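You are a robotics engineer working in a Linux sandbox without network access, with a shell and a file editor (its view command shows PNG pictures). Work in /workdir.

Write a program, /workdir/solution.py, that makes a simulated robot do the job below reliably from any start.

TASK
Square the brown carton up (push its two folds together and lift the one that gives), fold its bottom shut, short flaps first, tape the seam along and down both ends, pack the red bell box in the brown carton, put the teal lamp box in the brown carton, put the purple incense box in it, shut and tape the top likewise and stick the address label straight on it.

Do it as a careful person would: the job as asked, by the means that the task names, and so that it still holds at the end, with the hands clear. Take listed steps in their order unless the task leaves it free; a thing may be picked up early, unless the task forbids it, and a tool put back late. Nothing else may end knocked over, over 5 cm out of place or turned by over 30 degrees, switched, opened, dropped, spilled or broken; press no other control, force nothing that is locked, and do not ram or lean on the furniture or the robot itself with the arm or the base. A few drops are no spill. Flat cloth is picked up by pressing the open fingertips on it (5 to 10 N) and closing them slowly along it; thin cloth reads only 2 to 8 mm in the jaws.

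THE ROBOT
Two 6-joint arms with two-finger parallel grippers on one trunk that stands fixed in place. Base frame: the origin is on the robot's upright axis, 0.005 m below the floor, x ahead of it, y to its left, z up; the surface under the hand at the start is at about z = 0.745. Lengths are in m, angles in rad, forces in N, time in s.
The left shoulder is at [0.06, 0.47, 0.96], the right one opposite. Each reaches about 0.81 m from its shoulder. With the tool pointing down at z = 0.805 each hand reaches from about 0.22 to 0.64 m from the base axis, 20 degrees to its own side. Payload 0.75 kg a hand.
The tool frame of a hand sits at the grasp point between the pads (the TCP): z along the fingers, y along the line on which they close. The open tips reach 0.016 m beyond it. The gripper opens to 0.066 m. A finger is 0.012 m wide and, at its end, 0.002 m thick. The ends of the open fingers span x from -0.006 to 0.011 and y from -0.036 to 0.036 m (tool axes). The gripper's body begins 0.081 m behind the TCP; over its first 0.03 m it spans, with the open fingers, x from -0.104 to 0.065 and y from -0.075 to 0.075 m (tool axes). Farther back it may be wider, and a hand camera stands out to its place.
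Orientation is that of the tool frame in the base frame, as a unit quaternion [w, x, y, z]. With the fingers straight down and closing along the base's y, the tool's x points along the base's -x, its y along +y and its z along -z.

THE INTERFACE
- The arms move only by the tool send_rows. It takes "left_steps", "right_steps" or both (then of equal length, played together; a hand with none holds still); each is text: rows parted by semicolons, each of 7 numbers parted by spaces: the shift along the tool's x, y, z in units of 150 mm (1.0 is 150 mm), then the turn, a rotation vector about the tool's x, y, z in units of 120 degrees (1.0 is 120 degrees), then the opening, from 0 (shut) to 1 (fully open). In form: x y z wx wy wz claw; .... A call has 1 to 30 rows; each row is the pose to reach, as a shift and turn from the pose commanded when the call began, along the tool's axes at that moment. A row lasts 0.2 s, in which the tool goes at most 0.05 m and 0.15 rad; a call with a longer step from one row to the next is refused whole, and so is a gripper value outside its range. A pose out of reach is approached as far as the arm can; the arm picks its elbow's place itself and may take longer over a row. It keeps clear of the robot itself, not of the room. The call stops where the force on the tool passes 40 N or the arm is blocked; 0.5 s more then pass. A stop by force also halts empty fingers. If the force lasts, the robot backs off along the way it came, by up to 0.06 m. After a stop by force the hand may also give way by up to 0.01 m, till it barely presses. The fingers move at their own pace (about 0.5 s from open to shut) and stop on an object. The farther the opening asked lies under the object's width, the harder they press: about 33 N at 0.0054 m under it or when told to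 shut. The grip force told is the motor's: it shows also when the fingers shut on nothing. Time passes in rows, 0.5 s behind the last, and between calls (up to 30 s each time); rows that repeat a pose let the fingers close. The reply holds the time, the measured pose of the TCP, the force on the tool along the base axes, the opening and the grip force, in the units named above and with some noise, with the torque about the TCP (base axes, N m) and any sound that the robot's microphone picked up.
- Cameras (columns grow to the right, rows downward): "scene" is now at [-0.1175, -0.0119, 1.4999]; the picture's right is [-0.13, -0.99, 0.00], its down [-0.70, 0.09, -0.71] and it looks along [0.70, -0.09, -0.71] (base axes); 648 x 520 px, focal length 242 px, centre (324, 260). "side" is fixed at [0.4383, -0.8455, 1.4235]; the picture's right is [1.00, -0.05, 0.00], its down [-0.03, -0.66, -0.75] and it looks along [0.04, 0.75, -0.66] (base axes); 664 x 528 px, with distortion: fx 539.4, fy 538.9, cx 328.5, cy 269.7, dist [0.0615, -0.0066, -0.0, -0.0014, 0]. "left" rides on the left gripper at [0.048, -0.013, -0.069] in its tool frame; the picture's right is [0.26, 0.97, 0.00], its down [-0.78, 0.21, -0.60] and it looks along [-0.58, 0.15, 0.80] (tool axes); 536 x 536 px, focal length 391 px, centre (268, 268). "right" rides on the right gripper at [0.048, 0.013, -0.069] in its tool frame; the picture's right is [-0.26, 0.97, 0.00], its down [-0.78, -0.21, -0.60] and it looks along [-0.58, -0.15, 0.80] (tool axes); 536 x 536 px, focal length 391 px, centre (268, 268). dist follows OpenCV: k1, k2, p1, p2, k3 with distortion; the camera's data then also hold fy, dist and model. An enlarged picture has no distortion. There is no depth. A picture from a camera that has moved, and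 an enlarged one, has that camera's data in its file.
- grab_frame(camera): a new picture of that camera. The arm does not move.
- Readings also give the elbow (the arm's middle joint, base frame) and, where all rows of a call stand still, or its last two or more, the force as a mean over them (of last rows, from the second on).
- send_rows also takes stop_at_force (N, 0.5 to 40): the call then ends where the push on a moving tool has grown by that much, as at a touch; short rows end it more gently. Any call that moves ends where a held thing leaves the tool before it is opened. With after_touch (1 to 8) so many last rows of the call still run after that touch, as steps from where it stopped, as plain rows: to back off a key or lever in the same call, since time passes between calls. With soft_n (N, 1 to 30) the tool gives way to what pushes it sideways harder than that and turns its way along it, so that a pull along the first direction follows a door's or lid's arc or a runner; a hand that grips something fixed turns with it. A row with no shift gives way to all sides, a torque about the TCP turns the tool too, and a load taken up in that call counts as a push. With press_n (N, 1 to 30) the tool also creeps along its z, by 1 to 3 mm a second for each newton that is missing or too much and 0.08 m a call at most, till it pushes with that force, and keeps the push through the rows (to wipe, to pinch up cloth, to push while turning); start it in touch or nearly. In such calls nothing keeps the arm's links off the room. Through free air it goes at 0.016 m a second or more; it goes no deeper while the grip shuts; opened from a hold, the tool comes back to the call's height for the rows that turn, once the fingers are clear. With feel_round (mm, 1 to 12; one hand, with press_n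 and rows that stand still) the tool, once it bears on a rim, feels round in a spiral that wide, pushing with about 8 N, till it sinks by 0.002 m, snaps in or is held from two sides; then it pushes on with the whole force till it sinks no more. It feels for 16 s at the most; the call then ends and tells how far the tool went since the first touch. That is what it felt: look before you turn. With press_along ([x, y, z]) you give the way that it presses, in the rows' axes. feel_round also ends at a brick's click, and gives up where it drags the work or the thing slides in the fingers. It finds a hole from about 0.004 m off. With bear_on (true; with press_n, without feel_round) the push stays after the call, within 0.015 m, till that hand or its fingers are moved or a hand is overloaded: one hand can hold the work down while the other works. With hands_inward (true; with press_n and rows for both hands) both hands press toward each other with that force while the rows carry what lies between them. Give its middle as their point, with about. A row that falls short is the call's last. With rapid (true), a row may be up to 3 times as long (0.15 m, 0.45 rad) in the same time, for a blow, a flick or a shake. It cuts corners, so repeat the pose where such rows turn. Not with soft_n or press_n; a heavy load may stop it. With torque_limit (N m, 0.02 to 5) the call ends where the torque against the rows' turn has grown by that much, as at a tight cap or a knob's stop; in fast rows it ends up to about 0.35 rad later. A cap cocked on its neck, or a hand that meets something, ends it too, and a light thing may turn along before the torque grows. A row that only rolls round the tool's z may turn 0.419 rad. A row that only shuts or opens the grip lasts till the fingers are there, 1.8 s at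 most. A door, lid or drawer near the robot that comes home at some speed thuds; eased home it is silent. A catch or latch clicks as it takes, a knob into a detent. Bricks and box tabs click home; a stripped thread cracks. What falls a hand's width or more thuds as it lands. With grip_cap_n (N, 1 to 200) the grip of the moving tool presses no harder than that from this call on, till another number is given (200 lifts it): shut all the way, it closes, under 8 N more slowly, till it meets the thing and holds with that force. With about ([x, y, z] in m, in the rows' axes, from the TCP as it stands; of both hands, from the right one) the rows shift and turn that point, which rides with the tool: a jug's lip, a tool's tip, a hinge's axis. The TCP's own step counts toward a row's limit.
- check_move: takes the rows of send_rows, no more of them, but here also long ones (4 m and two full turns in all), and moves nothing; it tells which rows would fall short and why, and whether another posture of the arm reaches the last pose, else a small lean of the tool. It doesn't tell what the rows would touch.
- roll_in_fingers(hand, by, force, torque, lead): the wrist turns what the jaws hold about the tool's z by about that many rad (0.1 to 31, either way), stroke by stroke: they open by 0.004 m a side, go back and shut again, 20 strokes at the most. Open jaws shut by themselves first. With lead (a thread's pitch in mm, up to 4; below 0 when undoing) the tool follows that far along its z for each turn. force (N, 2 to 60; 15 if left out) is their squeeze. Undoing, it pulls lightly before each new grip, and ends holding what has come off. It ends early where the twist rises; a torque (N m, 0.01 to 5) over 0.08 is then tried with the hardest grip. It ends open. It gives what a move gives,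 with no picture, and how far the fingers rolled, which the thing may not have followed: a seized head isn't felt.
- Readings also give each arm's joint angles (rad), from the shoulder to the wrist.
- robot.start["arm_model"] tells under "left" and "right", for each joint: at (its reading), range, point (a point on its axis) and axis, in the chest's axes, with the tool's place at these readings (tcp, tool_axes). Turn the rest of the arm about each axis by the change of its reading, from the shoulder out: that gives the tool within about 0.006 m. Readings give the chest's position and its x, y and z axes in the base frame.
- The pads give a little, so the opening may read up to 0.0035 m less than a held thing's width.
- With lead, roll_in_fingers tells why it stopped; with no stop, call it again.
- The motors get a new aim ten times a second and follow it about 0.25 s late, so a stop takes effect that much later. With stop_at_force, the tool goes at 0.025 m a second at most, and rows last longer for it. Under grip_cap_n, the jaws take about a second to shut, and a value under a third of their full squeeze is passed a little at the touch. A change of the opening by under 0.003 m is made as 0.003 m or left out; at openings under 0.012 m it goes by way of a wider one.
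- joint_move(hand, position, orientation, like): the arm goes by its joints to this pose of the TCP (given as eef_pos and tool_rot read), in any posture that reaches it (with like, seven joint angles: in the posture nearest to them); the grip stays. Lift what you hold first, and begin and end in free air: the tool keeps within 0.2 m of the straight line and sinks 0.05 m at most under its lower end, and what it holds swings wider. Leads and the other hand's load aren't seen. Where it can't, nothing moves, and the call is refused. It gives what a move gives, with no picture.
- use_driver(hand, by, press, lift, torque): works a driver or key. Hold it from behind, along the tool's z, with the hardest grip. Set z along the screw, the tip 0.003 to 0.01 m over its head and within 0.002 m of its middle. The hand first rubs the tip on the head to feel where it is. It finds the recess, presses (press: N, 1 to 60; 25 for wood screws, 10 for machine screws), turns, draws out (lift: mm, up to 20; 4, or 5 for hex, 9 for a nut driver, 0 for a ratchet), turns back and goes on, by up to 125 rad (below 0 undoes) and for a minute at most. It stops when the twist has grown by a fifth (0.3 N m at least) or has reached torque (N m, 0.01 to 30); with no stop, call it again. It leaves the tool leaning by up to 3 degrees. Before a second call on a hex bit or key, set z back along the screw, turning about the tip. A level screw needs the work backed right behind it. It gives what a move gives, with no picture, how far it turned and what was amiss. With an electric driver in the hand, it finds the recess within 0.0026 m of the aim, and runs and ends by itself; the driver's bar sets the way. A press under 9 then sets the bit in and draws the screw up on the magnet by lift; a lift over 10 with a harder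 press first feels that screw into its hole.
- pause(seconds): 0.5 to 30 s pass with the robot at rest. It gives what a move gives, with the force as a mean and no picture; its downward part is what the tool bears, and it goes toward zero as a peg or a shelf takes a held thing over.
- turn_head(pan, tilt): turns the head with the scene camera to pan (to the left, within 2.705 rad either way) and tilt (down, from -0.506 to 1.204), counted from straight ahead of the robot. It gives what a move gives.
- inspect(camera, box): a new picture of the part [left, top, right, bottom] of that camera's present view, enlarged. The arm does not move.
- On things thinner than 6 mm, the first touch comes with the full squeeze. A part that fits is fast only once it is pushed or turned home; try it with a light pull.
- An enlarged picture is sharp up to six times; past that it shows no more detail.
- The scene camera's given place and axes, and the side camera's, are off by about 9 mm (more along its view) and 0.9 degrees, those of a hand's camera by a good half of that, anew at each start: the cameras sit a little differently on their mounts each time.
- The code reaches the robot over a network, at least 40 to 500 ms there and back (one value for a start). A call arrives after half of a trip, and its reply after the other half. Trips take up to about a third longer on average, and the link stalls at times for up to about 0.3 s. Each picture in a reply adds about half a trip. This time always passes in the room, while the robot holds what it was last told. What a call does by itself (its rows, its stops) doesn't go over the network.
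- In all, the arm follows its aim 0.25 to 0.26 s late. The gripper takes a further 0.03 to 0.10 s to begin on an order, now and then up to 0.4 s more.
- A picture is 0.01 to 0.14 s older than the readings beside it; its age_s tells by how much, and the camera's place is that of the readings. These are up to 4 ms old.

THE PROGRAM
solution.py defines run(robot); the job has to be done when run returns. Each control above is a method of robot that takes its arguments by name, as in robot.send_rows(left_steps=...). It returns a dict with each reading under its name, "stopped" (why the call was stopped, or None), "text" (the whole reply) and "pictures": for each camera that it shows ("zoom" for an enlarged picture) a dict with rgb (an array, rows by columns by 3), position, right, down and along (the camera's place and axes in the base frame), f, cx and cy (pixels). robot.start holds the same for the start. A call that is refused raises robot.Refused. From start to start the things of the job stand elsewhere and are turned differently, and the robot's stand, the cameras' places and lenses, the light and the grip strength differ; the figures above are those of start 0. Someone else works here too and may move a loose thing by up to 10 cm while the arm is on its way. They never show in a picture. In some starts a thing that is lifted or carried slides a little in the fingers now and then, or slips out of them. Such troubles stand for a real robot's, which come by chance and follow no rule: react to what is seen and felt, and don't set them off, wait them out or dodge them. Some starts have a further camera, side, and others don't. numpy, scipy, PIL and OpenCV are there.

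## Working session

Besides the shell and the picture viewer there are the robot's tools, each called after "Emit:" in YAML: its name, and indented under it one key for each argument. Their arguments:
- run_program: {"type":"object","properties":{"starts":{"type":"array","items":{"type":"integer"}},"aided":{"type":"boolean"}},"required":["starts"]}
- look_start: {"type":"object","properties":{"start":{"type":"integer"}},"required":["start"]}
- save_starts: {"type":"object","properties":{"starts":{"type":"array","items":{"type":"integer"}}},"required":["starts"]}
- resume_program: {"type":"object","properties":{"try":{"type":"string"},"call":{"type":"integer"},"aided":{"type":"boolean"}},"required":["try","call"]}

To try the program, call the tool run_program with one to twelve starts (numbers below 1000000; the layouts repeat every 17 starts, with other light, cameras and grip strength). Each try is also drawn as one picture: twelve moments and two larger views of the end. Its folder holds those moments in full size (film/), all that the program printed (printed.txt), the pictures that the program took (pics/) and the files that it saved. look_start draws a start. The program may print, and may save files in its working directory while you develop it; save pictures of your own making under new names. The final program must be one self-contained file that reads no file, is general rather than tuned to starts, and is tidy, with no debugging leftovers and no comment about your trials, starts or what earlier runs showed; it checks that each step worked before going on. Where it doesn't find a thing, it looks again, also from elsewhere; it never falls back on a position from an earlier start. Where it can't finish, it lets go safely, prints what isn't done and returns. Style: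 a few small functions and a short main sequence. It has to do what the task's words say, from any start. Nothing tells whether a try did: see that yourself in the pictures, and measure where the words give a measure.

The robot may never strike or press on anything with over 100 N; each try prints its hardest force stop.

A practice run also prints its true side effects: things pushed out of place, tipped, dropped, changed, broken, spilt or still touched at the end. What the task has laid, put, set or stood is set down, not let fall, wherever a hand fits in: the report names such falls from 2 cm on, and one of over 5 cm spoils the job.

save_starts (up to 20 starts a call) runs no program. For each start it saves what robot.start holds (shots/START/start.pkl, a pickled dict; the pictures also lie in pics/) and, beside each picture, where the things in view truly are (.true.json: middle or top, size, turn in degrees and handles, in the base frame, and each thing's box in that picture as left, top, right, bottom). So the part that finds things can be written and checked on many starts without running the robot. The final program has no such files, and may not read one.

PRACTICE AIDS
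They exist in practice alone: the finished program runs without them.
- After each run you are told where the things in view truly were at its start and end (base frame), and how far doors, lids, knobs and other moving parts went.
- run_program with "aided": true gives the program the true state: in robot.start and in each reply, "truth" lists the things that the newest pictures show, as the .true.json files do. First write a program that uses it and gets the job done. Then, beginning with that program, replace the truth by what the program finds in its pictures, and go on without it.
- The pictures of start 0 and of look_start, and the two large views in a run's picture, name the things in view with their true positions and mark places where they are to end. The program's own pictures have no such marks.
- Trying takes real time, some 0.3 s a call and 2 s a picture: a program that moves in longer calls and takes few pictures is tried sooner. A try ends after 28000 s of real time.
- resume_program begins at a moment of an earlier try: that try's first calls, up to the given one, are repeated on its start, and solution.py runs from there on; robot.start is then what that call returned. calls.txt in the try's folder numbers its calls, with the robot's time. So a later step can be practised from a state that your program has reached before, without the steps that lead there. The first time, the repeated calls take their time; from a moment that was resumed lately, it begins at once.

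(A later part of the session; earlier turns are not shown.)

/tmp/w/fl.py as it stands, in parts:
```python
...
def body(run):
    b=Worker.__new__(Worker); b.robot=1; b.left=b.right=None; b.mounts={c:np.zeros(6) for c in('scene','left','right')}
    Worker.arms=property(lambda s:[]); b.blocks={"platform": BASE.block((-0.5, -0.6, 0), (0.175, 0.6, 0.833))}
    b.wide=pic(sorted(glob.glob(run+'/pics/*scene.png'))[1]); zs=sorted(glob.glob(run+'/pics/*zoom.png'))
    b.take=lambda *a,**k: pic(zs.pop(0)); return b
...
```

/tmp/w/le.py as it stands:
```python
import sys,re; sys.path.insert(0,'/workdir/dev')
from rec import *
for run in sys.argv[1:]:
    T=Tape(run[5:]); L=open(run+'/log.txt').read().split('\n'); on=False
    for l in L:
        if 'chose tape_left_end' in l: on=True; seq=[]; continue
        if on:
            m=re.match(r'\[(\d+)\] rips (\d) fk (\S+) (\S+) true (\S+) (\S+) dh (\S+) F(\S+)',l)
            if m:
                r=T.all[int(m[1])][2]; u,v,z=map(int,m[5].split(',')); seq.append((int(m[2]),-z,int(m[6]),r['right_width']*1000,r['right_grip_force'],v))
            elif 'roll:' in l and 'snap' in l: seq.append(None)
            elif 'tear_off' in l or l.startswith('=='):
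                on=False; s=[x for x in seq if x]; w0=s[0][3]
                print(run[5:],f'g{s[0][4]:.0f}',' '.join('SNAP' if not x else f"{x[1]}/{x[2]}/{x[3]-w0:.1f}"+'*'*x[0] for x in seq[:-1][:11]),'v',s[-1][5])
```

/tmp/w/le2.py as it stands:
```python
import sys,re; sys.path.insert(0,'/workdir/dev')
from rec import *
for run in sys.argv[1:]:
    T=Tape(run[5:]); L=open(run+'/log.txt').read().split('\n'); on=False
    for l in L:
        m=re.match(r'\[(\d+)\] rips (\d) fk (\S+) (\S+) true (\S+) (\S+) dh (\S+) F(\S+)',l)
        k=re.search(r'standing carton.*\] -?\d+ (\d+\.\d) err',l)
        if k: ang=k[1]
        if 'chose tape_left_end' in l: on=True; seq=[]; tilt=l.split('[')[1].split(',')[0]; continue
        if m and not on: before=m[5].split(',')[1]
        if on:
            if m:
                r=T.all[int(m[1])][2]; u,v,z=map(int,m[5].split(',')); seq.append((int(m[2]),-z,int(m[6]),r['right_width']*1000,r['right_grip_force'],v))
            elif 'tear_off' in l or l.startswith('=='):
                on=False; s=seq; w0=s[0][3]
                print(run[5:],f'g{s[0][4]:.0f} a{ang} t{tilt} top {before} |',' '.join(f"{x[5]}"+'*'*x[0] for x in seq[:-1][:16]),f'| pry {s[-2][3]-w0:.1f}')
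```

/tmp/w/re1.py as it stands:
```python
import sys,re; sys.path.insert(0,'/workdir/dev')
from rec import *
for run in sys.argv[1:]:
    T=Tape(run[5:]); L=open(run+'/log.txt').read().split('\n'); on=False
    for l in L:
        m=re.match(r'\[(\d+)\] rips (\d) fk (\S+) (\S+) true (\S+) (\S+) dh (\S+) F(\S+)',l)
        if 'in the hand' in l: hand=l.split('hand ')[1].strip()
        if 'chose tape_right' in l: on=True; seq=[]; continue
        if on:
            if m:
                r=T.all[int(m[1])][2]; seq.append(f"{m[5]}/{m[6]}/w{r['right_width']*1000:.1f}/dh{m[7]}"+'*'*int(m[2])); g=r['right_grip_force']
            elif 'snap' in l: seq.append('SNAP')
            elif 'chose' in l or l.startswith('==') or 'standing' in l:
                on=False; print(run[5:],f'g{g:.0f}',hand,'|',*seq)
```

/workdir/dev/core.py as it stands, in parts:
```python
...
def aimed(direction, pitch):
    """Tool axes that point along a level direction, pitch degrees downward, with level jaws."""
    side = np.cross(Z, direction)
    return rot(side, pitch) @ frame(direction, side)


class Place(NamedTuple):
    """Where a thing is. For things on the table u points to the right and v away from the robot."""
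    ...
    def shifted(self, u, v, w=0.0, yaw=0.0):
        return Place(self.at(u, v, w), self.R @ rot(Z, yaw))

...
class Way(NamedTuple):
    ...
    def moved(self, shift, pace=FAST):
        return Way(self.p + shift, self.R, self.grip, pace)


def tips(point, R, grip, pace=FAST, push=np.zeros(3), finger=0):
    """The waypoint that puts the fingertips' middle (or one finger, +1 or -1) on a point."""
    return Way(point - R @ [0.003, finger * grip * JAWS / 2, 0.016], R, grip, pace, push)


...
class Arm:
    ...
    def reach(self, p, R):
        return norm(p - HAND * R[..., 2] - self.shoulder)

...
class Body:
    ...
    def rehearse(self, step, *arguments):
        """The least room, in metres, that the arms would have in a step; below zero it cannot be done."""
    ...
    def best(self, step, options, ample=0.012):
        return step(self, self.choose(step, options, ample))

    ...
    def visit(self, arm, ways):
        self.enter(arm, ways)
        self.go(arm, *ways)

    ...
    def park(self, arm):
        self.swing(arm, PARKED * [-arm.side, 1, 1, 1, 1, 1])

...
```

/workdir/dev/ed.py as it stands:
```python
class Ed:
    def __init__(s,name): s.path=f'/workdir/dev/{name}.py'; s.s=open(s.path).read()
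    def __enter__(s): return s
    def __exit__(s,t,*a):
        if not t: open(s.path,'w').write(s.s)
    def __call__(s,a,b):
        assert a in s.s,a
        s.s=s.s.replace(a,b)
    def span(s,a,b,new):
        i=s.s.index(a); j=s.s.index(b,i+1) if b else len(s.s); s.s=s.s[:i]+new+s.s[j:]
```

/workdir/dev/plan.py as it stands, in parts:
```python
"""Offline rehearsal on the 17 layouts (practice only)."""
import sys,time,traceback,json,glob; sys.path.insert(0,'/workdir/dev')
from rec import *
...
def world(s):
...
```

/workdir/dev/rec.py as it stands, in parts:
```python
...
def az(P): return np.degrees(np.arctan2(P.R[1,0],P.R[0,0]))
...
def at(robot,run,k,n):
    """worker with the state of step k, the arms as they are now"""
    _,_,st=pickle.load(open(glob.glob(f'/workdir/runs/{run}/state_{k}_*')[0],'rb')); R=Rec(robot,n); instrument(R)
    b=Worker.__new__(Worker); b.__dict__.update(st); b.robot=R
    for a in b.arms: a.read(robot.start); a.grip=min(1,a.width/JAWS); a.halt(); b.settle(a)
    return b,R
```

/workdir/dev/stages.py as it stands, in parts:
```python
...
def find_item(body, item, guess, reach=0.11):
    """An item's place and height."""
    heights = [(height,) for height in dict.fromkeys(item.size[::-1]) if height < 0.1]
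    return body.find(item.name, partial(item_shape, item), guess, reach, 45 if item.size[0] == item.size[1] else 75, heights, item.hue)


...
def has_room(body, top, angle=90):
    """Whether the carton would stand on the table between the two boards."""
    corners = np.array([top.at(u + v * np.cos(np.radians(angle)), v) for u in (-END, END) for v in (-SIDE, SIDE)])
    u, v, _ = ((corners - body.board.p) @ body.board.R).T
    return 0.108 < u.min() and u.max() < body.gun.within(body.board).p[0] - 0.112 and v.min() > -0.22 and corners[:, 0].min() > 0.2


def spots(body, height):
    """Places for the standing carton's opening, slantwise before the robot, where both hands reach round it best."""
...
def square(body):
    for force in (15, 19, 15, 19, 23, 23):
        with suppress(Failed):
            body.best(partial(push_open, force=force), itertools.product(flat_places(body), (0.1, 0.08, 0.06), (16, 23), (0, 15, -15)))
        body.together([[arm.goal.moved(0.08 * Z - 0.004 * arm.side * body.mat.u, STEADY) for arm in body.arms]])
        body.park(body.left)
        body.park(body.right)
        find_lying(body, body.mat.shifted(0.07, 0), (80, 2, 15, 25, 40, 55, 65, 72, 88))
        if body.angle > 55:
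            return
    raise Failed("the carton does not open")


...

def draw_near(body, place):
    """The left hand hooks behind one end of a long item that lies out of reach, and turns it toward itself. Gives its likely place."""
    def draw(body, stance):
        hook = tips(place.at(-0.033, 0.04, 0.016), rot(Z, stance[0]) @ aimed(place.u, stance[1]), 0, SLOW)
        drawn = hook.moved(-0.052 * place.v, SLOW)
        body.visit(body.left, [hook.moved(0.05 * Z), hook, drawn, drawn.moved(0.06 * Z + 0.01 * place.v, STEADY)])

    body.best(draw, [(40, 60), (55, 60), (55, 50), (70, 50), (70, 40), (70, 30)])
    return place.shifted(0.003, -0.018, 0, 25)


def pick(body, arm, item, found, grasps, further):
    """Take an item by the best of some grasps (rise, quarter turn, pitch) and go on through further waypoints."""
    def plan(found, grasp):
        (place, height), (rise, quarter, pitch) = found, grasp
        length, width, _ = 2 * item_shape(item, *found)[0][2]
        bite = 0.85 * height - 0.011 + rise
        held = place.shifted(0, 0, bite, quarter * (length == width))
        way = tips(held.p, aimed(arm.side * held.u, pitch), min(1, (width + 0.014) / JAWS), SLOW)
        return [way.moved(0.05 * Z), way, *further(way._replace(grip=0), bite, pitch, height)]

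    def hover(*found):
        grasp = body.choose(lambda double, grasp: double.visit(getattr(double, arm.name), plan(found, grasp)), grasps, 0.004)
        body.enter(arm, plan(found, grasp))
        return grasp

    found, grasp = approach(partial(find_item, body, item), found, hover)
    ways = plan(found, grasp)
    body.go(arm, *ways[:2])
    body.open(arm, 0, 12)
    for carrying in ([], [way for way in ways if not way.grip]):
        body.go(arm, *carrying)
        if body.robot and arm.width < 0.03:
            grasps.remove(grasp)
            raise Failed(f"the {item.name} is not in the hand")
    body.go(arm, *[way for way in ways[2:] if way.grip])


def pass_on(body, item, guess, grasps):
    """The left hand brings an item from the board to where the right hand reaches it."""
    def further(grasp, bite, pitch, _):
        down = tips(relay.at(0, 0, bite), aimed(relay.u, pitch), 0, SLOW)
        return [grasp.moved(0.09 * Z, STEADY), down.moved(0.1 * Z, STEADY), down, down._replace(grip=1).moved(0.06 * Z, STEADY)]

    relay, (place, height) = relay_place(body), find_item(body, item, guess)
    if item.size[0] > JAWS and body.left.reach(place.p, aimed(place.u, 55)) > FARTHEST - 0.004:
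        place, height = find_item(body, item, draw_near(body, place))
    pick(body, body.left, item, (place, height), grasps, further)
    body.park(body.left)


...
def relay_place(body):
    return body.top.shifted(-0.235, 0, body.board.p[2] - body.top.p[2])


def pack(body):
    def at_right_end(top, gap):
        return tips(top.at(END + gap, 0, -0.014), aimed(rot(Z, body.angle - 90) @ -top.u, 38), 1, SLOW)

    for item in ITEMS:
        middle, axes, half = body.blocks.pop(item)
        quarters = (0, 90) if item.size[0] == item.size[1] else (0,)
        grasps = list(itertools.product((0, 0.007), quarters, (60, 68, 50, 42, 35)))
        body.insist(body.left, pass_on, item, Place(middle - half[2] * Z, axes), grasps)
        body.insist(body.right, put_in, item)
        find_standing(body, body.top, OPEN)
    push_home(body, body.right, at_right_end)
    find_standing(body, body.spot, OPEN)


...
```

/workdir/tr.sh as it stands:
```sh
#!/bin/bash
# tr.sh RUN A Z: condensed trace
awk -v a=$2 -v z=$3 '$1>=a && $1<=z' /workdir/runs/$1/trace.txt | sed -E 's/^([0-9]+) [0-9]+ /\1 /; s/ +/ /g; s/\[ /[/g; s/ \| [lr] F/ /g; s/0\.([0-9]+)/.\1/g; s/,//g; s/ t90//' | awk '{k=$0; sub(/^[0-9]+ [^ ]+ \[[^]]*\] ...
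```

```bash
cd /workdir && grep -h -A14 "== 8 pack" runs/108_start38/log.txt runs/103_start55/log.txt | grep -A1 "teal" | grep chose; cat > /tmp/w/e8.py <<'EOF'
import sys; sys.path.insert(0,'/workdir/dev')
from ed import *
with Ed('stages') as e:
    e("plan(found, grasp)), grasps, 0.004)","plan(found, grasp)), grasps, 0.009)")
    e.span('''    relay, (place, height) = relay_place(body)''','''    body.park(body.left)


def put_in''','''    def bring(body):
        pick(body, body.left, item, found, grasps, further)

    relay, found = relay_place(body), find_item(body, item, guess)
    for _ in range(2 if item.size[0] > JAWS else 0):
        if body.left.reach(found[0].p, aimed(found[0].u, 55)) > FARTHEST - 0.02 and body.rehearse(bring) < 0.0045:
            found = find_item(body, item, draw_near(body, found[0]))
    bring(body)
''')
    e('''        quarters = (0, 90) if item.size[0] == item.size[1] else (0,)
        grasps = list(itertools.product((0, 0.007), quarters, (60, 68, 50, 42, 35)))
''','''        rises, quarters = ((0, 0.007), (0, 90)) if item.size[0] < JAWS else ((0,), (0,))
        grasps = list(itertools.product(rises, quarters, (60, 68, 64, 55, 50, 42, 35)))
''')
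EOF
python3 /tmp/w/e8.py; cat > /tmp/w/m7.py <<'EOF'
import sys; sys.path.insert(0,'/workdir/dev')
from plan import *
dn=stages.draw_near
def d(b,p):
    o=dn(b,p); print('draw',round(min(b.room,1)*1000),end=' '); return o
stages.draw_near=d
for s in range(17):
    b=world(s); b.park(b.left); b.park(b.right); print(s,end=' ')
    c=[c for c in spots(b,2*HALF+CARD/2) if has_room(b,c.shifted(ASIDE,0))][0]; b.top=c.shifted(ASIDE,0); b.lower=SHUT; b.angle=90
    for item in ITEMS:
        middle, axes, half = b.blocks.pop(item); P=Place(middle - half[2] * Z, axes)
        rises, quarters = ((0, 0.007), (0, 90)) if item.size[0] < JAWS else ((0,), (0,))
        print(item.name[:3],round(1000*b.rehearse(pass_on,item,P,list(itertools.product(rises, quarters, (60, 68, 64, 55, 50, 42, 35))))),end=' | ')
    print()
EOF
python3 /tmp/w/m7.py
```

```text
   chose <lambda> [0, 0, 68] room 5 cpu 0
   chose <lambda> [0, 0, 66] room 47 cpu 0
   chose <lambda> [0, 90, 0, 68] room 13 cpu 0
   chose <lambda> [0, 0, 0, 66] room 51 cpu 0
0 red 15 | tea 13 | pur 11 | 
1 red 22 | tea 13 | pur 10 | 
2 red 15 | tea 13 | pur 10 | 
3 red 22 | tea 13 | pur 8 | 
4 red 17 | tea 13 | pur 14 | 
5 red 16 | tea 13 | pur 13 | 
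6 red 25 | tea 13 | draw 14 pur 13 | 
7 red 15 | tea 13 | pur 10 | 
8 red 16 | tea 13 | pur 13 | 
9 red 14 | tea 12 | draw 4 draw -1 pur -1 | 
10 red 18 | tea 13 | pur 15 | 
11 red 25 | tea 13 | draw 12 pur 12 | 
12 red 25 | tea 13 | draw 16 pur 13 | 
13 red 18 | tea 13 | pur 16 | 
14 red 10 | tea 13 | draw 10 draw -1 pur -1 | 
15 red 18 | tea 13 | draw 14 pur 12 | 
16 red 23 | tea 13 | pur 12 | 
```

```bash
cd /workdir && cat > /tmp/w/m8.py <<'EOF'
import sys; sys.path.insert(0,'/workdir/dev')
from plan import *
stages.draw_near=lambda b,p:p
for s in (9,14,11,6):
    b=world(s); b.park(b.left); b.park(b.right)
    c=[c for c in spots(b,2*HALF+CARD/2) if has_room(b,c.shifted(ASIDE,0))][0]; b.top=c.shifted(ASIDE,0); b.lower=SHUT; b.angle=90
    for item in ITEMS: middle, axes, half = b.blocks.pop(item); P=Place(middle - half[2] * Z, axes)
    print(s,P.p,az(P))
    for dv in (0.018,0.03,0.045,0.06):
        print(' dv',dv,*[f'{y}:{max(-9,round(1000*b.rehearse(pass_on,item,P.shifted(0.003,-dv,0,y),[(0,0,p) for p in (60,68,55,50,42)])))}' for y in (0,15,25,35,45,55)])
    def draw(body, stance, off, L):
        hook = tips(P.at(-off, 0.04, 0.016), rot(Z, stance[0]) @ aimed(P.u, stance[1]), 0, SLOW)
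        drawn = hook.moved(-L * P.v, SLOW)
        body.visit(body.left, [hook.moved(0.05 * Z), hook, drawn, drawn.moved(0.06 * Z + 0.01 * P.v, STEADY)])
    for off,L in [(0.033,0.052),(0.033,0.075),(0.02,0.075),(0.01,0.075)]:
        print(' draw',off,L,*[f'{st}:{max(-9,round(1000*b.rehearse(draw,st,off,L)))}' for st in [(40, 60), (55, 60), (40,50),(55, 50), (70, 50),(55,42), (70, 40), (70, 30)]])
EOF
python3 /tmp/w/m8.py
```

```text
9 [0.6737 0.1214 0.7505] -102.0
 dv 0.018 0:-9 15:-9 25:-9 35:4 45:11 55:12
 dv 0.03 0:-9 15:-9 25:2 35:10 45:13 55:12
 dv 0.045 0:-9 15:-9 25:5 35:9 45:6 55:1
 dv 0.06 0:-9 15:4 25:9 35:3 45:5 55:2
 draw 0.033 0.052 (40, 60):-9 (55, 60):-9 (40, 50):-9 (55, 50):-9 (70, 50):-9 (55, 42):-5 (70, 40):4 (70, 30):-2
 draw 0.033 0.075 (40, 60):-9 (55, 60):-9 (40, 50):-9 (55, 50):-9 (70, 50):-9 (55, 42):-5 (70, 40):-3 (70, 30):-5
 draw 0.02 0.075 (40, 60):-9 (55, 60):-9 (40, 50):-9 (55, 50):-9 (70, 50):-5 (55, 42):-6 (70, 40):-3 (70, 30):-5
 draw 0.01 0.075 (40, 60):-9 (55, 60):-9 (40, 50):-9 (55, 50):-9 (70, 50):-9 (55, 42):-8 (70, 40):-3 (70, 30):-5
14 [0.6537 0.1064 0.7515] -102.0
 dv 0.018 0:-9 15:-9 25:3 35:10 45:13 55:11
 dv 0.03 0:-9 15:-9 25:7 35:13 45:13 55:13
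 dv 0.045 0:-9 15:4 25:12 35:16 45:6 55:10
 dv 0.06 0:-9 15:10 25:9 35:11 45:5 55:2
 draw 0.033 0.052 (40, 60):-9 (55, 60):-9 (40, 50):-9 (55, 50):-6 (70, 50):1 (55, 42):4 (70, 40):10 (70, 30):-2
 draw 0.033 0.075 (40, 60):-9 (55, 60):-9 (40, 50):-9 (55, 50):-6 (70, 50):-2 (55, 42):-3 (70, 40):-3 (70, 30):-5
 draw 0.02 0.075 (40, 60):-9 (55, 60):-9 (40, 50):-9 (55, 50):-9 (70, 50):-2 (55, 42):-3 (70, 40):-3 (70, 30):-5
 draw 0.01 0.075 (40, 60):-9 (55, 60):-9 (40, 50):-9 (55, 50):-4 (70, 50):-4 (55, 42):-3 (70, 40):-9 (70, 30):-5
11 [0.6204 0.0849 0.7595] -104.0
 dv 0.018 0:-9 15:2 25:12 35:11 45:18 55:21
 dv 0.03 0:-9 15:7 25:10 35:18 45:21 55:13
 dv 0.045 0:-9 15:9 25:18 35:17 45:16 55:10
 dv 0.06 0:5 15:14 25:9 35:11 45:5 55:2
 draw 0.033 0.052 (40, 60):-9 (55, 60):-9 (40, 50):-5 (55, 50):8 (70, 50):12 (55, 42):9 (70, 40):10 (70, 30):-2
 draw 0.033 0.075 (40, 60):-9 (55, 60):-9 (40, 50):-5 (55, 50):2 (70, 50):-2 (55, 42):-3 (70, 40):-3 (70, 30):-5
 draw 0.02 0.075 (40, 60):-9 (55, 60):-9 (40, 50):-8 (55, 50):2 (70, 50):-2 (55, 42):-3 (70, 40):-9 (70, 30):-5
 draw 0.01 0.075 (40, 60):-9 (55, 60):-9 (40, 50):-4 (55, 50):1 (70, 50):-2 (55, 42):-3 (70, 40):-9 (70, 30):-5
6 [0.6343 0.115  0.7495] -97.0
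 dv 0.018 0:-9 15:6 25:13 35:15 45:17 55:17
 dv 0.03 0:-9 15:10 25:15 35:17 45:17 55:13
 dv 0.045 0:2 15:15 25:17 35:17 45:16 55:10
 dv 0.06 0:9 15:14 25:9 35:11 45:5 55:2
 draw 0.033 0.052 (40, 60):-9 (55, 60):-3 (40, 50):3 (55, 50):12 (70, 50):14 (55, 42):9 (70, 40):10 (70, 30):-2
 draw 0.033 0.075 (40, 60):-9 (55, 60):-3 (40, 50):3 (55, 50):2 (70, 50):-2 (55, 42):-3 (70, 40):-3 (70, 30):-5
 draw 0.02 0.075 (40, 60):-9 (55, 60):-5 (40, 50):1 (55, 50):2 (70, 50):-2 (55, 42):-3 (70, 40):-3 (70, 30):-5
 draw 0.01 0.075 (40, 60):-9 (55, 60):-9 (40, 50):-1 (55, 50):1 (70, 50):-2 (55, 42):-3 (70, 40):-3 (70, 30):-5
```

```bash
cd /workdir && cat > /tmp/w/e9.py <<'EOF'
import sys; sys.path.insert(0,'/workdir/dev')
from ed import *
with Ed('stages') as e:
    e.span('def draw_near','def pick','''def draw_near(body, place, height):
    """The left hand presses on one end of a long item that is out of its grasp, and draws that end near. Gives the likely place."""
    def draw(body, stance):
        first, last = (tips(item.at(-0.05, 0.013, height + 0.004), rot(Z, stance[0]) @ aimed(place.u, stance[1] + more), 0, 0.004, push)
                       for item, more, push in [(place, 0, -5 * Z), (drawn, 14, -5 * Z - 2 * drawn.v)])
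        body.visit(body.left, [first.moved(0.04 * Z), first, last, last.moved(0.05 * Z, STEADY)])

    drawn = place.shifted(0.06, 0, 0, 33).shifted(-0.06, 0)
    body.best(draw, [(yaw, pitch) for pitch in (60, 54, 48, 42, 35) for yaw in (45, 55, 68)])
    return drawn


''')
    e("draw_near(body, found[0])","draw_near(body, *found)")
EOF
python3 /tmp/w/e9.py; sed -i 's/def d(b,p):/def d(b,*p):/; s/dn(b,p)/dn(b,*p)/; s/range(17)/(6,9,11,12,14,15)/' /tmp/w/m7.py; python3 /tmp/w/m7.py
```

```text
6 red 25 | tea 13 | draw 17 pur 17 | 
9 red 14 | tea 12 | draw 12 pur 9 | 
11 red 25 | tea 13 | draw 16 pur 16 | 
12 red 25 | tea 13 | draw 22 pur 20 | 
14 red 10 | tea 13 | draw 13 pur 12 | 
15 red 18 | tea 13 | draw 30 pur 15 | 
```

Emit:
run_program:
  starts: [60,65,67,72,6,61]
  aided: true

```text
start 60: the program ran to its end; ended at 1934 s after 562 calls; force stops 0; side effects: none; picture: runs/109_start60/film.png
truly, at the start (base frame, m): brown carton middle [0.419, -0.1, 0.744], turned -97.0 degrees; red bell box middle [0.601, 0.188, 0.791], turned -102.0 degrees; brown carton inside top [0.375, -0.094, 0.83], turned -97.0 degrees; teal lamp box middle [0.58, 0.09, 0.784], turned -102.0 degrees; purple incense box middle [0.674, 0.121, 0.772], turned -102.0 degrees; address label middle [0.454, 0.169, 0.829], turned -102.0 degrees; brown carton back wall middle [0.397, -0.268, 0.753], turned to 178.0 degrees (shut 90.0, open 0.0); brown carton back bottom flap middle [0.304, -0.256, 0.753], turned to 0.0 degrees (shut 90.0, open 0.0); brown carton front bottom flap middle [0.326, -0.088, 0.744], turned to 0.0 degrees (shut 90.0, open 0.0); brown carton left wall middle [0.424, -0.065, 0.751], turned to 2.0 degrees (shut 90.0, open 0.0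); label feeder middle [0.479, 0.163, 0.791], turned -102.0 degrees; brown carton left bottom flap middle [0.334, -0.053, 0.751], turned to 0.0 degrees (shut 90.0, open 0.0); brown carton back top flap middle [0.49, -0.28, 0.753], turned to 0.0 degrees (shut 90.0, open 0.0); brown carton front top flap middle [0.512, -0.112, 0.744], turned to 0.0 degrees (shut 90.0, open 0.0); brown carton left top flap middle [0.513, -0.076, 0.751], turned to 0.0 degrees (shut 90.0, open 0.0); order board middle [0.547, 0.149, 0.748], turned -102.0 degrees
truly, at the end (base frame, m): brown carton middle [0.5, -0.086, 0.794], turned -70.0 degrees; red bell box middle [0.455, -0.045, 0.786], turned -159.0 degrees; brown carton inside top [0.418, -0.115, 0.75], turned -70.0 degrees; teal lamp box middle [0.477, -0.105, 0.775], turned -159.0 degrees; purple incense box middle [0.376, -0.1, 0.767], turned -70.0 degrees; address label middle [0.377, -0.127, 0.847], turned -160.0 degrees; brown carton right top flap middle [0.445, -0.192, 0.84], turned to 91.1 degrees (shut 90.0, open 0.0); brown carton right wall middle [0.46, -0.233, 0.794], turned to 88.1 degrees (shut 90.0, open 0.0); brown carton back top flap middle [0.379, -0.135, 0.845], turned to 90.2 degrees (shut 90.0, open 0.0); brown carton front top flap middle [0.459, -0.101, 0.845], turned to 90.2 degrees (shut 90.0, open 0.0); red tape gun middle [0.358, -0.562, 0.783], turned 1.0 degrees; label feeder middle [0.48, 0.163, 0.791], turned -102.0 degrees
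truly, parts that move: brown carton back wall turns from 90 (shut) to 0 (open) degrees: 178 at the start, 45 to 178 on the way, 92 at the end; brown carton back bottom flap turns from 90 (shut) to 0 (open) degrees: 0 at the start, -1.2 to 90.3 on the way, 90 at the end; brown carton front bottom flap turns from 90 (shut) to 0 (open) degrees: 0 at the start, -1.3 to 90.3 on the way, 90 at the end; brown carton left wall turns from 90 (shut) to 0 (open) degrees: 2 at the start, 2 to 135 on the way, 88 at the end; brown carton left bottom flap turns from 90 (shut) to 0 (open) degrees: 0 at the start, 0 to 106.9 on the way, 89.7 at the end; brown carton back top flap turns from 90 (shut) to 0 (open) degrees: 0 at the start, -0.3 to 90.3 on the way, 90.2 at the end; brown carton front top flap turns from 90 (shut) to 0 (open) degrees: 0 at the start, -0.7 to 90.3 on the way, 90.2 at the end; brown carton left top flap turns from 90 (shut) to 0 (open) degrees: 0 at the start, -0.7 to 100.6 on the way, 89.9 at the end

start 65: the program ran to its end; ended at 1718 s after 572 calls; force stops 1, the hardest at 40 N; side effects: none; picture: runs/109_start65/film.png
truly, at the start (base frame, m): brown carton middle [0.45, -0.121, 0.742], turned -102.0 degrees; red bell box middle [0.581, 0.173, 0.79], turned -102.0 degrees; brown carton inside top [0.407, -0.111, 0.829], turned -102.0 degrees; teal lamp box middle [0.559, 0.075, 0.782], turned -102.0 degrees; purple incense box middle [0.653, 0.106, 0.77], turned -102.0 degrees; address label middle [0.433, 0.154, 0.828], turned -102.0 degrees; brown carton front bottom flap middle [0.359, -0.101, 0.742], turned to 0.0 degrees (shut 90.0, open 0.0); brown carton left bottom flap middle [0.37, -0.068, 0.749],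 turned to 0.0 degrees (shut 90.0, open 0.0); brown carton back bottom flap middle [0.323, -0.267, 0.752], turned to 0.0 degrees (shut 90.0, open 0.0); brown carton left wall middle [0.458, -0.087, 0.749], turned to 2.0 degrees (shut 90.0, open 0.0); brown carton back wall middle [0.414, -0.287, 0.752], turned to 178.0 degrees (shut 90.0, open 0.0); brown carton front top flap middle [0.542, -0.141, 0.742], turned to 0.0 degrees (shut 90.0, open 0.0); brown carton left top flap middle [0.546, -0.106, 0.749], turned to 0.0 degrees (shut 90.0, open 0.0); label feeder middle [0.459, 0.148, 0.79], turned -102.0 degrees; brown carton back top flap middle [0.506, -0.307, 0.752], turned to 0.0 degrees (shut 90.0, open 0.0); order board middle [0.526, 0.134, 0.746], turned -102.0 degrees
truly, at the end (base frame, m): brown carton middle [0.489, -0.076, 0.793], turned -65.0 degrees; red bell box middle [0.443, -0.042, 0.785], turned -154.0 degrees; brown carton inside top [0.411, -0.112, 0.748], turned -65.0 degrees; teal lamp box middle [0.467, -0.094, 0.774], turned -155.0 degrees; purple incense box middle [0.368, -0.099, 0.765], turned -65.0 degrees; address label middle [0.369, -0.123, 0.845], turned -155.0 degrees; brown carton right top flap middle [0.443, -0.186, 0.84], turned to 89.9 degrees (shut 90.0, open 0.0); brown carton right wall middle [0.462, -0.225, 0.793], turned to 88.4 degrees (shut 90.0, open 0.0); red tape gun middle [0.34, -0.517, 0.781], turned 1.0 degrees; brown carton back top flap middle [0.373, -0.134, 0.843], turned to 90.2 degrees (shut 90.0, open 0.0); brown carton front top flap middle [0.45, -0.094, 0.843], turned to 90.2 degrees (shut 90.0, open 0.0); label feeder middle [0.459, 0.148, 0.79], turned -102.0 degrees; tape gun board middle [0.38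, -0.54, 0.746], turned -102.0 degrees
truly, parts that move: brown carton front bottom flap turns from 90 (shut) to 0 (open) degrees: 0 at the start, -1.2 to 90.3 on the way, 90 at the end; brown carton left bottom flap turns from 90 (shut) to 0 (open) degrees: 0 at the start, 0 to 108.1 on the way, 89.7 at the end; brown carton back bottom flap turns from 90 (shut) to 0 (open) degrees: 0 at the start, -11.3 to 90.3 on the way, 90 at the end; brown carton left wall turns from 90 (shut) to 0 (open) degrees: 2 at the start, 2 to 135 on the way, 88.4 at the end; brown carton back wall turns from 90 (shut) to 0 (open) degrees: 178 at the start, 45 to 178 on the way, 91.6 at the end; brown carton front top flap turns from 90 (shut) to 0 (open) degrees: 0 at the start, -0.8 to 90.3 on the way, 90.2 at the end; brown carton left top flap turns from 90 (shut) to 0 (open) degrees: 0 at the start, 0 to 100.5 on the way, 89.9 at the end; brown carton back top flap turns from 90 (shut) to 0 (open) degrees: 0 at the start, -0.3 to 90.3 on the way, 90.2 at the end

start 67: the program ran to its end; ended at 773 s after 220 calls; force stops 0; side effects: none; picture: runs/109_start67/film.png
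truly, at the start (base frame, m): brown carton middle [0.333, -0.19, 0.735], turned -94.0 degrees; red bell box middle [0.463, 0.121, 0.782], turned -95.0 degrees; brown carton inside top [0.289, -0.187, 0.821], turned -94.0 degrees; teal lamp box middle [0.456, 0.022, 0.775], turned -95.0 degrees; purple incense box middle [0.544, 0.065, 0.763], turned -95.0 degrees; address label middle [0.32, 0.083, 0.82], turned -95.0 degrees; label feeder middle [0.346, 0.081, 0.782], turned -95.0 degrees; brown carton left top flap middle [0.426, -0.162, 0.742], turned to 0.0 degrees (shut 90.0, open 0.0); brown carton front top flap middle [0.427, -0.197, 0.735], turned to 0.0 degrees (shut 90.0, open 0.0); brown carton left wall middle [0.336, -0.155, 0.742], turned to 2.0 degrees (shut 90.0, open 0.0); brown carton back top flap middle [0.415, -0.367, 0.745], turned to 0.0 degrees (shut 90.0, open 0.0); brown carton back wall middle [0.321, -0.36, 0.745], turned to 178.0 degrees (shut 90.0, open 0.0); order board middle [0.415, 0.075, 0.739], turned -95.0 degrees; brown carton left bottom flap middle [0.246, -0.149, 0.742], turned to 0.0 degrees (shut 90.0, open 0.0); brown carton front bottom flap middle [0.24, -0.184, 0.735], turned to 0.0 degrees (shut 90.0, open 0.0); brown carton right top flap middle [0.408, -0.401, 0.738], turned to -0.0 degrees (shut 90.0, open 0.0)
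truly, at the end (base frame, m): brown carton middle [0.382, -0.316, 0.735], turned -93.0 degrees; red bell box middle [0.463, 0.121, 0.782], turned -95.0 degrees; brown carton inside top [0.337, -0.314, 0.821], turned -93.0 degrees; teal lamp box middle [0.456, 0.022, 0.775], turned -95.0 degrees; purple incense box middle [0.544, 0.065, 0.763], turned -95.0 degrees; address label middle [0.32, 0.083, 0.82], turned -95.0 degrees; brown carton back top flap middle [0.468, -0.453, 0.846], turned to 0.0 degrees (shut 90.0, open 0.0); brown carton back wall middle [0.374, -0.447, 0.846], turned to 140.6 degrees (shut 90.0, open 0.0); brown carton back bottom flap middle [0.281, -0.442, 0.846], turned to 0.0 degrees (shut 90.0, open 0.0); brown carton left top flap middle [0.475, -0.266, 0.792], turned to 0.0 degrees (shut 90.0, open 0.0); brown carton right top flap middle [0.461, -0.508, 0.789], turned to -0.0 degrees (shut 90.0, open 0.0); lantern parts board middle [0.818, -0.338, 1.354], turned -95.0 degrees; brown carton left wall middle [0.385, -0.261, 0.792], turned to 39.4 degrees (shut 90.0, open 0.0); brown carton right wall middle [0.371, -0.503, 0.789], turned to 39.4 degrees (shut 90.0, open 0.0); brown carton left bottom flap middle [0.295, -0.257, 0.791], turned to 1.5 degrees (shut 90.0, open 0.0); brown carton right bottom flap middle [0.281, -0.498, 0.789], turned to 0.0 degrees (shut 90.0, open 0.0)
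truly, parts that move: brown carton left top flap turns from 90 (shut) to 0 (open) degrees: 0 at the start, 0 to 0 on the way, 0 at the end; brown carton front top flap turns from 90 (shut) to 0 (open) degrees: 0 at the start, 0 to 0 on the way, 0 at the end; brown carton left wall turns from 90 (shut) to 0 (open) degrees: 2 at the start, 2 to 123.3 on the way, 39.4 at the end; brown carton back top flap turns from 90 (shut) to 0 (open) degrees: 0 at the start, 0 to 0 on the way, 0 at the end; brown carton back wall turns from 90 (shut) to 0 (open) degrees: 178 at the start, 56.7 to 178 on the way, 140.6 at the end; brown carton left bottom flap turns from 90 (shut) to 0 (open) degrees: 0 at the start, 0 to 2.5 on the way, 1.5 at the end; brown carton front bottom flap turns from 90 (shut) to 0 (open) degrees: 0 at the start, 0 to 0.1 on the way, 0.1 at the end; brown carton right top flap turns from 90 (shut) to 0 (open) degrees: -0 at the start, -0 to -0 on the way, -0 at the end

start 72: the program ran to its end; ended at 1753 s after 543 calls; force stops 0; side effects: none; picture: runs/109_start72/film.png
truly, at the start (base frame, m): brown carton middle [0.423, -0.133, 0.733], turned -80.0 degrees; red bell box middle [0.485, 0.208, 0.781], turned -87.0 degrees; brown carton inside top [0.379, -0.14, 0.82], turned -80.0 degrees; teal lamp box middle [0.49, 0.108, 0.773], turned -87.0 degrees; purple incense box middle [0.572, 0.163, 0.761], turned -87.0 degrees; address label middle [0.348, 0.15, 0.819], turned -87.0 degrees; label feeder middle [0.374, 0.152, 0.781], turned -87.0 degrees; order board middle [0.442, 0.156, 0.737], turned -87.0 degrees; brown carton left bottom flap middle [0.329, -0.113, 0.74], turned to 0.0 degrees (shut 90.0, open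 0.0); brown carton front bottom flap middle [0.331, -0.149, 0.733], turned to 0.0 degrees (shut 90.0, open 0.0); brown carton left wall middle [0.417, -0.098, 0.74], turned to 2.0 degrees (shut 90.0, open 0.0); brown carton left top flap middle [0.506, -0.083, 0.74], turned to 0.0 degrees (shut 90.0, open 0.0); brown carton back bottom flap middle [0.36, -0.316, 0.743], turned to 0.0 degrees (shut 90.0, open 0.0); brown carton front top flap middle [0.516, -0.117, 0.733], turned to 0.0 degrees (shut 90.0, open 0.0); brown carton back wall middle [0.452, -0.3, 0.743], turned to 178.0 degrees (shut 90.0, open 0.0); brown carton right bottom flap middle [0.37, -0.35, 0.736], turned to -0.0 degrees (shut 90.0, open 0.0)
truly, at the end (base frame, m): brown carton middle [0.46, -0.147, 0.784], turned -77.0 degrees; red bell box middle [0.422, -0.105, 0.776], turned -78.0 degrees; brown carton inside top [0.376, -0.167, 0.739], turned -77.0 degrees; teal lamp box middle [0.432, -0.161, 0.765], turned -168.0 degrees; purple incense box middle [0.334, -0.145, 0.756], turned -76.0 degrees; address label middle [0.331, -0.165, 0.836], turned -166.0 degrees; brown carton right top flap middle [0.394, -0.244, 0.83], turned to 90.5 degrees (shut 90.0, open 0.0); brown carton right wall middle [0.404, -0.286, 0.784], turned to 89.8 degrees (shut 90.0, open 0.0); brown carton front top flap middle [0.418, -0.157, 0.834], turned to 90.2 degrees (shut 90.0, open 0.0); brown carton back top flap middle [0.334, -0.178, 0.834], turned to 90.2 degrees (shut 90.0, open 0.0); red tape gun middle [0.541, -0.589, 0.772], turned 26.0 degrees
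truly, parts that move: brown carton left bottom flap turns from 90 (shut) to 0 (open) degrees: 0 at the start, 0 to 108.6 on the way, 89.7 at the end; brown carton front bottom flap turns from 90 (shut) to 0 (open) degrees: 0 at the start, -1.6 to 90.3 on the way, 90 at the end; brown carton left wall turns from 90 (shut) to 0 (open) degrees: 2 at the start, 2 to 135 on the way, 89.8 at the end; brown carton left top flap turns from 90 (shut) to 0 (open) degrees: 0 at the start, 0 to 100.5 on the way, 89.9 at the end; brown carton back bottom flap turns from 90 (shut) to 0 (open) degrees: 0 at the start, -2.9 to 90.3 on the way, 90 at the end; brown carton front top flap turns from 90 (shut) to 0 (open) degrees: 0 at the start, -0.9 to 90.3 on the way, 90.2 at the end; brown carton back wall turns from 90 (shut) to 0 (open) degrees: 178 at the start, 45 to 178 on the way, 90.2 at the end; brown carton right bottom flap turns from 90 (shut) to 0 (open) degrees: -0 at the start, -0 to 149.6 on the way, 89.7 at the end

start 6: the program ran to its end; ended at 1707 s after 561 calls; force stops 0; side effects: none; picture: runs/109_start6/film.png
truly, at the start (base frame, m): brown carton middle [0.436, -0.104, 0.739], turned -94.0 degrees; red bell box middle [0.556, 0.175, 0.787], turned -97.0 degrees; brown carton inside top [0.392, -0.101, 0.826], turned -94.0 degrees; teal lamp box middle [0.545, 0.076, 0.779], turned -97.0 degrees; purple incense box middle [0.635, 0.115, 0.767], turned -97.0 degrees; address label middle [0.411, 0.141, 0.824], turned -97.0 degrees; brown carton front bottom flap middle [0.343, -0.098, 0.739], turned to 0.0 degrees (shut 90.0, open 0.0); brown carton left bottom flap middle [0.349, -0.063, 0.746], turned to 0.0 degrees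 (shut 90.0, open 0.0); brown carton left wall middle [0.439, -0.069, 0.746], turned to 2.0 degrees (shut 90.0, open 0.0); brown carton back bottom flap middle [0.331, -0.267, 0.749], turned to 0.0 degrees (shut 90.0, open 0.0); brown carton back wall middle [0.425, -0.274, 0.749], turned to 178.0 degrees (shut 90.0, open 0.0); label feeder middle [0.437, 0.138, 0.787], turned -97.0 degrees; brown carton front top flap middle [0.53, -0.111, 0.739], turned to 0.0 degrees (shut 90.0, open 0.0); brown carton left top flap middle [0.528, -0.075, 0.746], turned to 0.0 degrees (shut 90.0, open 0.0); brown carton back top flap middle [0.518, -0.28, 0.749], turned to 0.0 degrees (shut 90.0, open 0.0); order board middle [0.506, 0.13, 0.743], turned -97.0 degrees
truly, at the end (base frame, m): brown carton middle [0.512, -0.121, 0.79], turned -70.0 degrees; red bell box middle [0.468, -0.083, 0.782], turned -68.0 degrees; brown carton inside top [0.43, -0.151, 0.745], turned -70.0 degrees; teal lamp box middle [0.488, -0.139, 0.771], turned -160.0 degrees; purple incense box middle [0.389, -0.137, 0.762], turned -70.0 degrees; address label middle [0.39, -0.161, 0.842], turned -158.0 degrees; brown carton right top flap middle [0.457, -0.228, 0.836], turned to 89.9 degrees (shut 90.0, open 0.0); brown carton right wall middle [0.473, -0.268, 0.79], turned to 87.9 degrees (shut 90.0, open 0.0); brown carton back top flap middle [0.391, -0.171, 0.84], turned to 90.2 degrees (shut 90.0, open 0.0); brown carton front top flap middle [0.471, -0.136, 0.84], turned to 90.2 degrees (shut 90.0, open 0.0); red tape gun middle [0.507, -0.522, 0.778], turned 4.0 degrees; brown carton back wall middle [0.351, -0.186, 0.79], turned to 92.1 degrees (shut 90.0, open 0.0); tape gun board middle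 [0.537, -0.525, 0.743], turned -92.0 degrees; label feeder middle [0.437, 0.138, 0.787], turned -97.0 degrees
truly, parts that move: brown carton front bottom flap turns from 90 (shut) to 0 (open) degrees: 0 at the start, -1.8 to 90.3 on the way, 90 at the end; brown carton left bottom flap turns from 90 (shut) to 0 (open) degrees: 0 at the start, 0 to 106.3 on the way, 89.7 at the end; brown carton left wall turns from 90 (shut) to 0 (open) degrees: 2 at the start, 2 to 135 on the way, 87.9 at the end; brown carton back bottom flap turns from 90 (shut) to 0 (open) degrees: 0 at the start, -1.9 to 90.3 on the way, 90 at the end; brown carton back wall turns from 90 (shut) to 0 (open) degrees: 178 at the start, 45 to 178 on the way, 92.1 at the end; brown carton front top flap turns from 90 (shut) to 0 (open) degrees: 0 at the start, -0.6 to 90.3 on the way, 90.2 at the end; brown carton left top flap turns from 90 (shut) to 0 (open) degrees: 0 at the start, -0.3 to 100.5 on the way, 89.9 at the end; brown carton back top flap turns from 90 (shut) to 0 (open) degrees: 0 at the start, -0.5 to 90.3 on the way, 90.2 at the end

start 61: the program ran to its end; ended at 1690 s after 534 calls; force stops 0; side effects: none; picture: runs/109_start61/film.png
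truly, at the start (base frame, m): brown carton middle [0.395, -0.15, 0.739], turned -69.0 degrees; red bell box middle [0.482, 0.181, 0.787], turned -88.0 degrees; brown carton inside top [0.354, -0.166, 0.826], turned -69.0 degrees; teal lamp box middle [0.485, 0.081, 0.779], turned -88.0 degrees; purple incense box middle [0.568, 0.133, 0.767], turned -88.0 degrees; address label middle [0.343, 0.127, 0.824], turned -88.0 degrees; brown carton left wall middle [0.382, -0.117, 0.746], turned to 2.0 degrees (shut 90.0, open 0.0); brown carton left bottom flap middle [0.299, -0.15, 0.746], turned to 0.0 degrees (shut 90.0, open 0.0); brown carton front bottom flap middle [0.308, -0.184, 0.739], turned to 0.0 degrees (shut 90.0, open 0.0); label feeder middle [0.369, 0.128, 0.787], turned -88.0 degrees; brown carton left top flap middle [0.466, -0.085, 0.746], turned to 0.0 degrees (shut 90.0, open 0.0); brown carton back wall middle [0.456, -0.308, 0.749], turned to 178.0 degrees (shut 90.0, open 0.0); brown carton front top flap middle [0.483, -0.116, 0.739], turned to 0.0 degrees (shut 90.0, open 0.0); brown carton back bottom flap middle [0.369, -0.342, 0.749], turned to 0.0 degrees (shut 90.0, open 0.0); brown carton back top flap middle [0.544, -0.275, 0.749], turned to 0.0 degrees (shut 90.0, open 0.0); brown carton right wall middle [0.469, -0.341, 0.742], turned to 2.0 degrees (shut 90.0, open 0.0)
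truly, at the end (base frame, m): brown carton middle [0.439, -0.161, 0.79], turned -79.0 degrees; red bell box middle [0.401, -0.113, 0.782], turned -80.0 degrees; brown carton inside top [0.353, -0.178, 0.745], turned -79.0 degrees; teal lamp box middle [0.41, -0.171, 0.771], turned -171.0 degrees; purple incense box middle [0.314, -0.154, 0.762], turned -81.0 degrees; address label middle [0.31, -0.181, 0.842], turned -168.0 degrees; brown carton right top flap middle [0.368, -0.257, 0.836], turned to 90.7 degrees (shut 90.0, open 0.0); brown carton right wall middle [0.377, -0.3, 0.79], turned to 88.5 degrees (shut 90.0, open 0.0); brown carton front top flap middle [0.396, -0.17, 0.84], turned to 90.2 degrees (shut 90.0, open 0.0); brown carton back top flap middle [0.311, -0.191, 0.84], turned to 90.3 degrees (shut 90.0, open 0.0); red tape gun middle [0.446, -0.551, 0.778], turned 12.0 degrees; tape gun board middle [0.466, -0.543, 0.743], turned -78.0 degrees; brown carton right bottom flap middle [0.368, -0.257, 0.743], turned to 89.7 degrees (shut 90.0, open 0.0); brown carton left top flap middle [0.34, -0.103, 0.836], turned to 90.0 degrees (shut 90.0, open 0.0)
truly, parts that move: brown carton left wall turns from 90 (shut) to 0 (open) degrees: 2 at the start, 2 to 135 on the way, 88.5 at the end; brown carton left bottom flap turns from 90 (shut) to 0 (open) degrees: 0 at the start, -1.2 to 107.3 on the way, 89.7 at the end; brown carton front bottom flap turns from 90 (shut) to 0 (open) degrees: 0 at the start, -1.3 to 90.3 on the way, 90 at the end; brown carton left top flap turns from 90 (shut) to 0 (open) degrees: 0 at the start, 0 to 100.5 on the way, 90 at the end; brown carton back wall turns from 90 (shut) to 0 (open) degrees: 178 at the start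, 45 to 178 on the way, 91.5 at the end; brown carton front top flap turns from 90 (shut) to 0 (open) degrees: 0 at the start, -0.9 to 90.3 on the way, 90.2 at the end; brown carton back bottom flap turns from 90 (shut) to 0 (open) degrees: 0 at the start, -3.3 to 90.3 on the way, 90 at the end; brown carton back top flap turns from 90 (shut) to 0 (open) degrees: 0 at the start, -0.2 to 90.3 on the way, 90.3 at the end
```

```bash
cd /workdir; awk '/== 1 sq/,0' runs/109_start67/log.txt | cut -c1-200; grep -h "FAILED\|== end\|stopped\|TIGHT\|reach\|force" runs/109_start{60,65,72,6,61}/log.txt | cut -c1-160; python3 /tmp/w/le.py runs/109_start{60,65,72,6,61}; python3 /tmp/w/le2.py runs/109_start{60,65,72,6,61}; ./tr.sh 109_start67 120 150 150
```

```text
== 1 square call 94 t=337
   chose push_open [0.1, 16, 15] room 8 cpu 7
[103] lying carton [0.89] moved[-2  2] 0 1.9 err[0 0] 0 0 lw=2
[110] lying carton [0.89] moved[0 0] 0 1.8 err[0 0] 0 0 lw=2
[127] lying carton [0.79] moved[51  0] 0 70.7 err[1 1] 1 0 lw=71
== 2 set_square call 128 t=445
   chose work_at (array([ 0.27, -0.04]), 27, 'az', -68) room 11 cpu 8
[129] lying carton [0.8] moved[0 0] -0 70.7 err[1 1] 1 0 lw=71
   chose stand_up [-0.05, 38] room 11 cpu 0
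[157] NOT FOUND standing carton [0.36, 0.45, 0.44, 0.5]
[170] NOT FOUND lying carton [0.45, 0.41, 0.44]
[180] lying carton [0.42, 0.42, 0.54] moved[4 4] 0 69.4 err[ 0 -1] -0 0 lbf=2 lw=41
   chose stand_up [-0.05, 38] room 10 cpu 0
[207] NOT FOUND standing carton [0.35, 0.5, 0.47, 0.43]
[220] NOT FOUND lying carton [0.44, 0.45, 0.4]
FAILED Failed('the lying carton is not to be seen') find:311 < find_lying:16 < stand_at:196 < stand_by:221 < insist:327 < set_square:230 [0.382, -0.316, 0.735] y-93.0 t0 lw=39
[174] overbend:304: stopped in row 1 (right hand): the held thing left the tool; the commanded pose is now the measured one
[417] overbend:304: stopped in row 1 (right hand): the held thing left the tool; the commanded pose is now the measured one
[463] lift:396: stopped in row 10 (right hand): the held thing left the tool; the commanded pose is now the measured one
== end call 562 t=1934
[134] stand_up:189: stopped in row 13 (right hand): the force on the tool passed its limit at 40 N (the readings are from after the stop); the commanded pose is
[176] overbend:304: stopped in row 1 (right hand): the held thing left the tool; the commanded pose is now the measured one
== end call 572 t=1718
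[168] overbend:304: stopped in row 1 (right hand): the held thing left the tool; the commanded pose is now the measured one
[236] tape_left_half:512:  left hand out of reach, approached as far as the arm can: row 5 (row 5: the arm can't take that pose from this posture; short by 0.00
== end call 543 t=1753
[177] overbend:304: stopped in row 1 (right hand): the held thing left the tool; the commanded pose is now the measured one
[426] overbend:304: stopped in row 1 (right hand): the held thing left the tool; the commanded pose is now the measured one
[427] overbend:304: stopped (right hand): the held thing left the tool; the commanded pose is now the measured one stopped (right hand): the held thing left the
== end call 561 t=1706
[170] overbend:304: stopped in row 1 (right hand): the held thing left the tool; the commanded pose is now the measured one
[404] overbend:304: stopped in row 1 (right hand): the held thing left the tool; the commanded pose is now the measured one
== end call 534 t=1690
120 push_open:151 [6 -2 -9] w66 [-1 -10 10] w47 [.379 -.317 .74] y-95.0 t2 lbf=2 lw=123
121 push_open:152 [5 -10 -10] w66 [-10 2 -2] w47 [.378 -.313 .735] y-94.0 t0 lw=71
123 square:168 [11 -4 7] w66 [1 0 -8] w47 [.378 -.313 .735] y-94.0 t0 
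125 square:169 [9 -2 3] w66 [-8 -2 -8] w47 [.378 -.313 .735] y-94.0 t0 lw=71
128 [9 -1 2] w66 [-2 -2 2] w47 [.378 -.313 .735] y-94.0 t0 lw=71
130 stand_up:189 [9 -1 3] w66 [-4 -3 -1] w66 [.378 -.313 .735] y-94.0 t0 lw=71
134 stand_up:189 [8 -2 2] w66 [0 5 5] w66 [.382 -.316 .735] y-93.0 t0 lbf=2 lw=41
135 stand_up:189 [9 -1 2] w66 [1 4 1] w0 [.382 -.316 .735] y-93.0 t0 lbf=2 lw=41
138 stand_up:189 [9 -2 2] w66 [-3 -5 -2] w66 [.382 -.316 .735] y-93.0 t0 lbf=2 lw=41Traceback (most recent call last):
  File "/tmp/w/le.py", line 13, in <module>
    on=False; s=[x for x in seq if x]; w0=s[0][3]
                                          ~^^^
IndexError: list index out of range
Traceback (most recent call last):
  File "/tmp/w/le2.py", line 15, in <module>
    on=False; s=seq; w0=s[0][3]
                        ~^^^
IndexError: list index out of range
```

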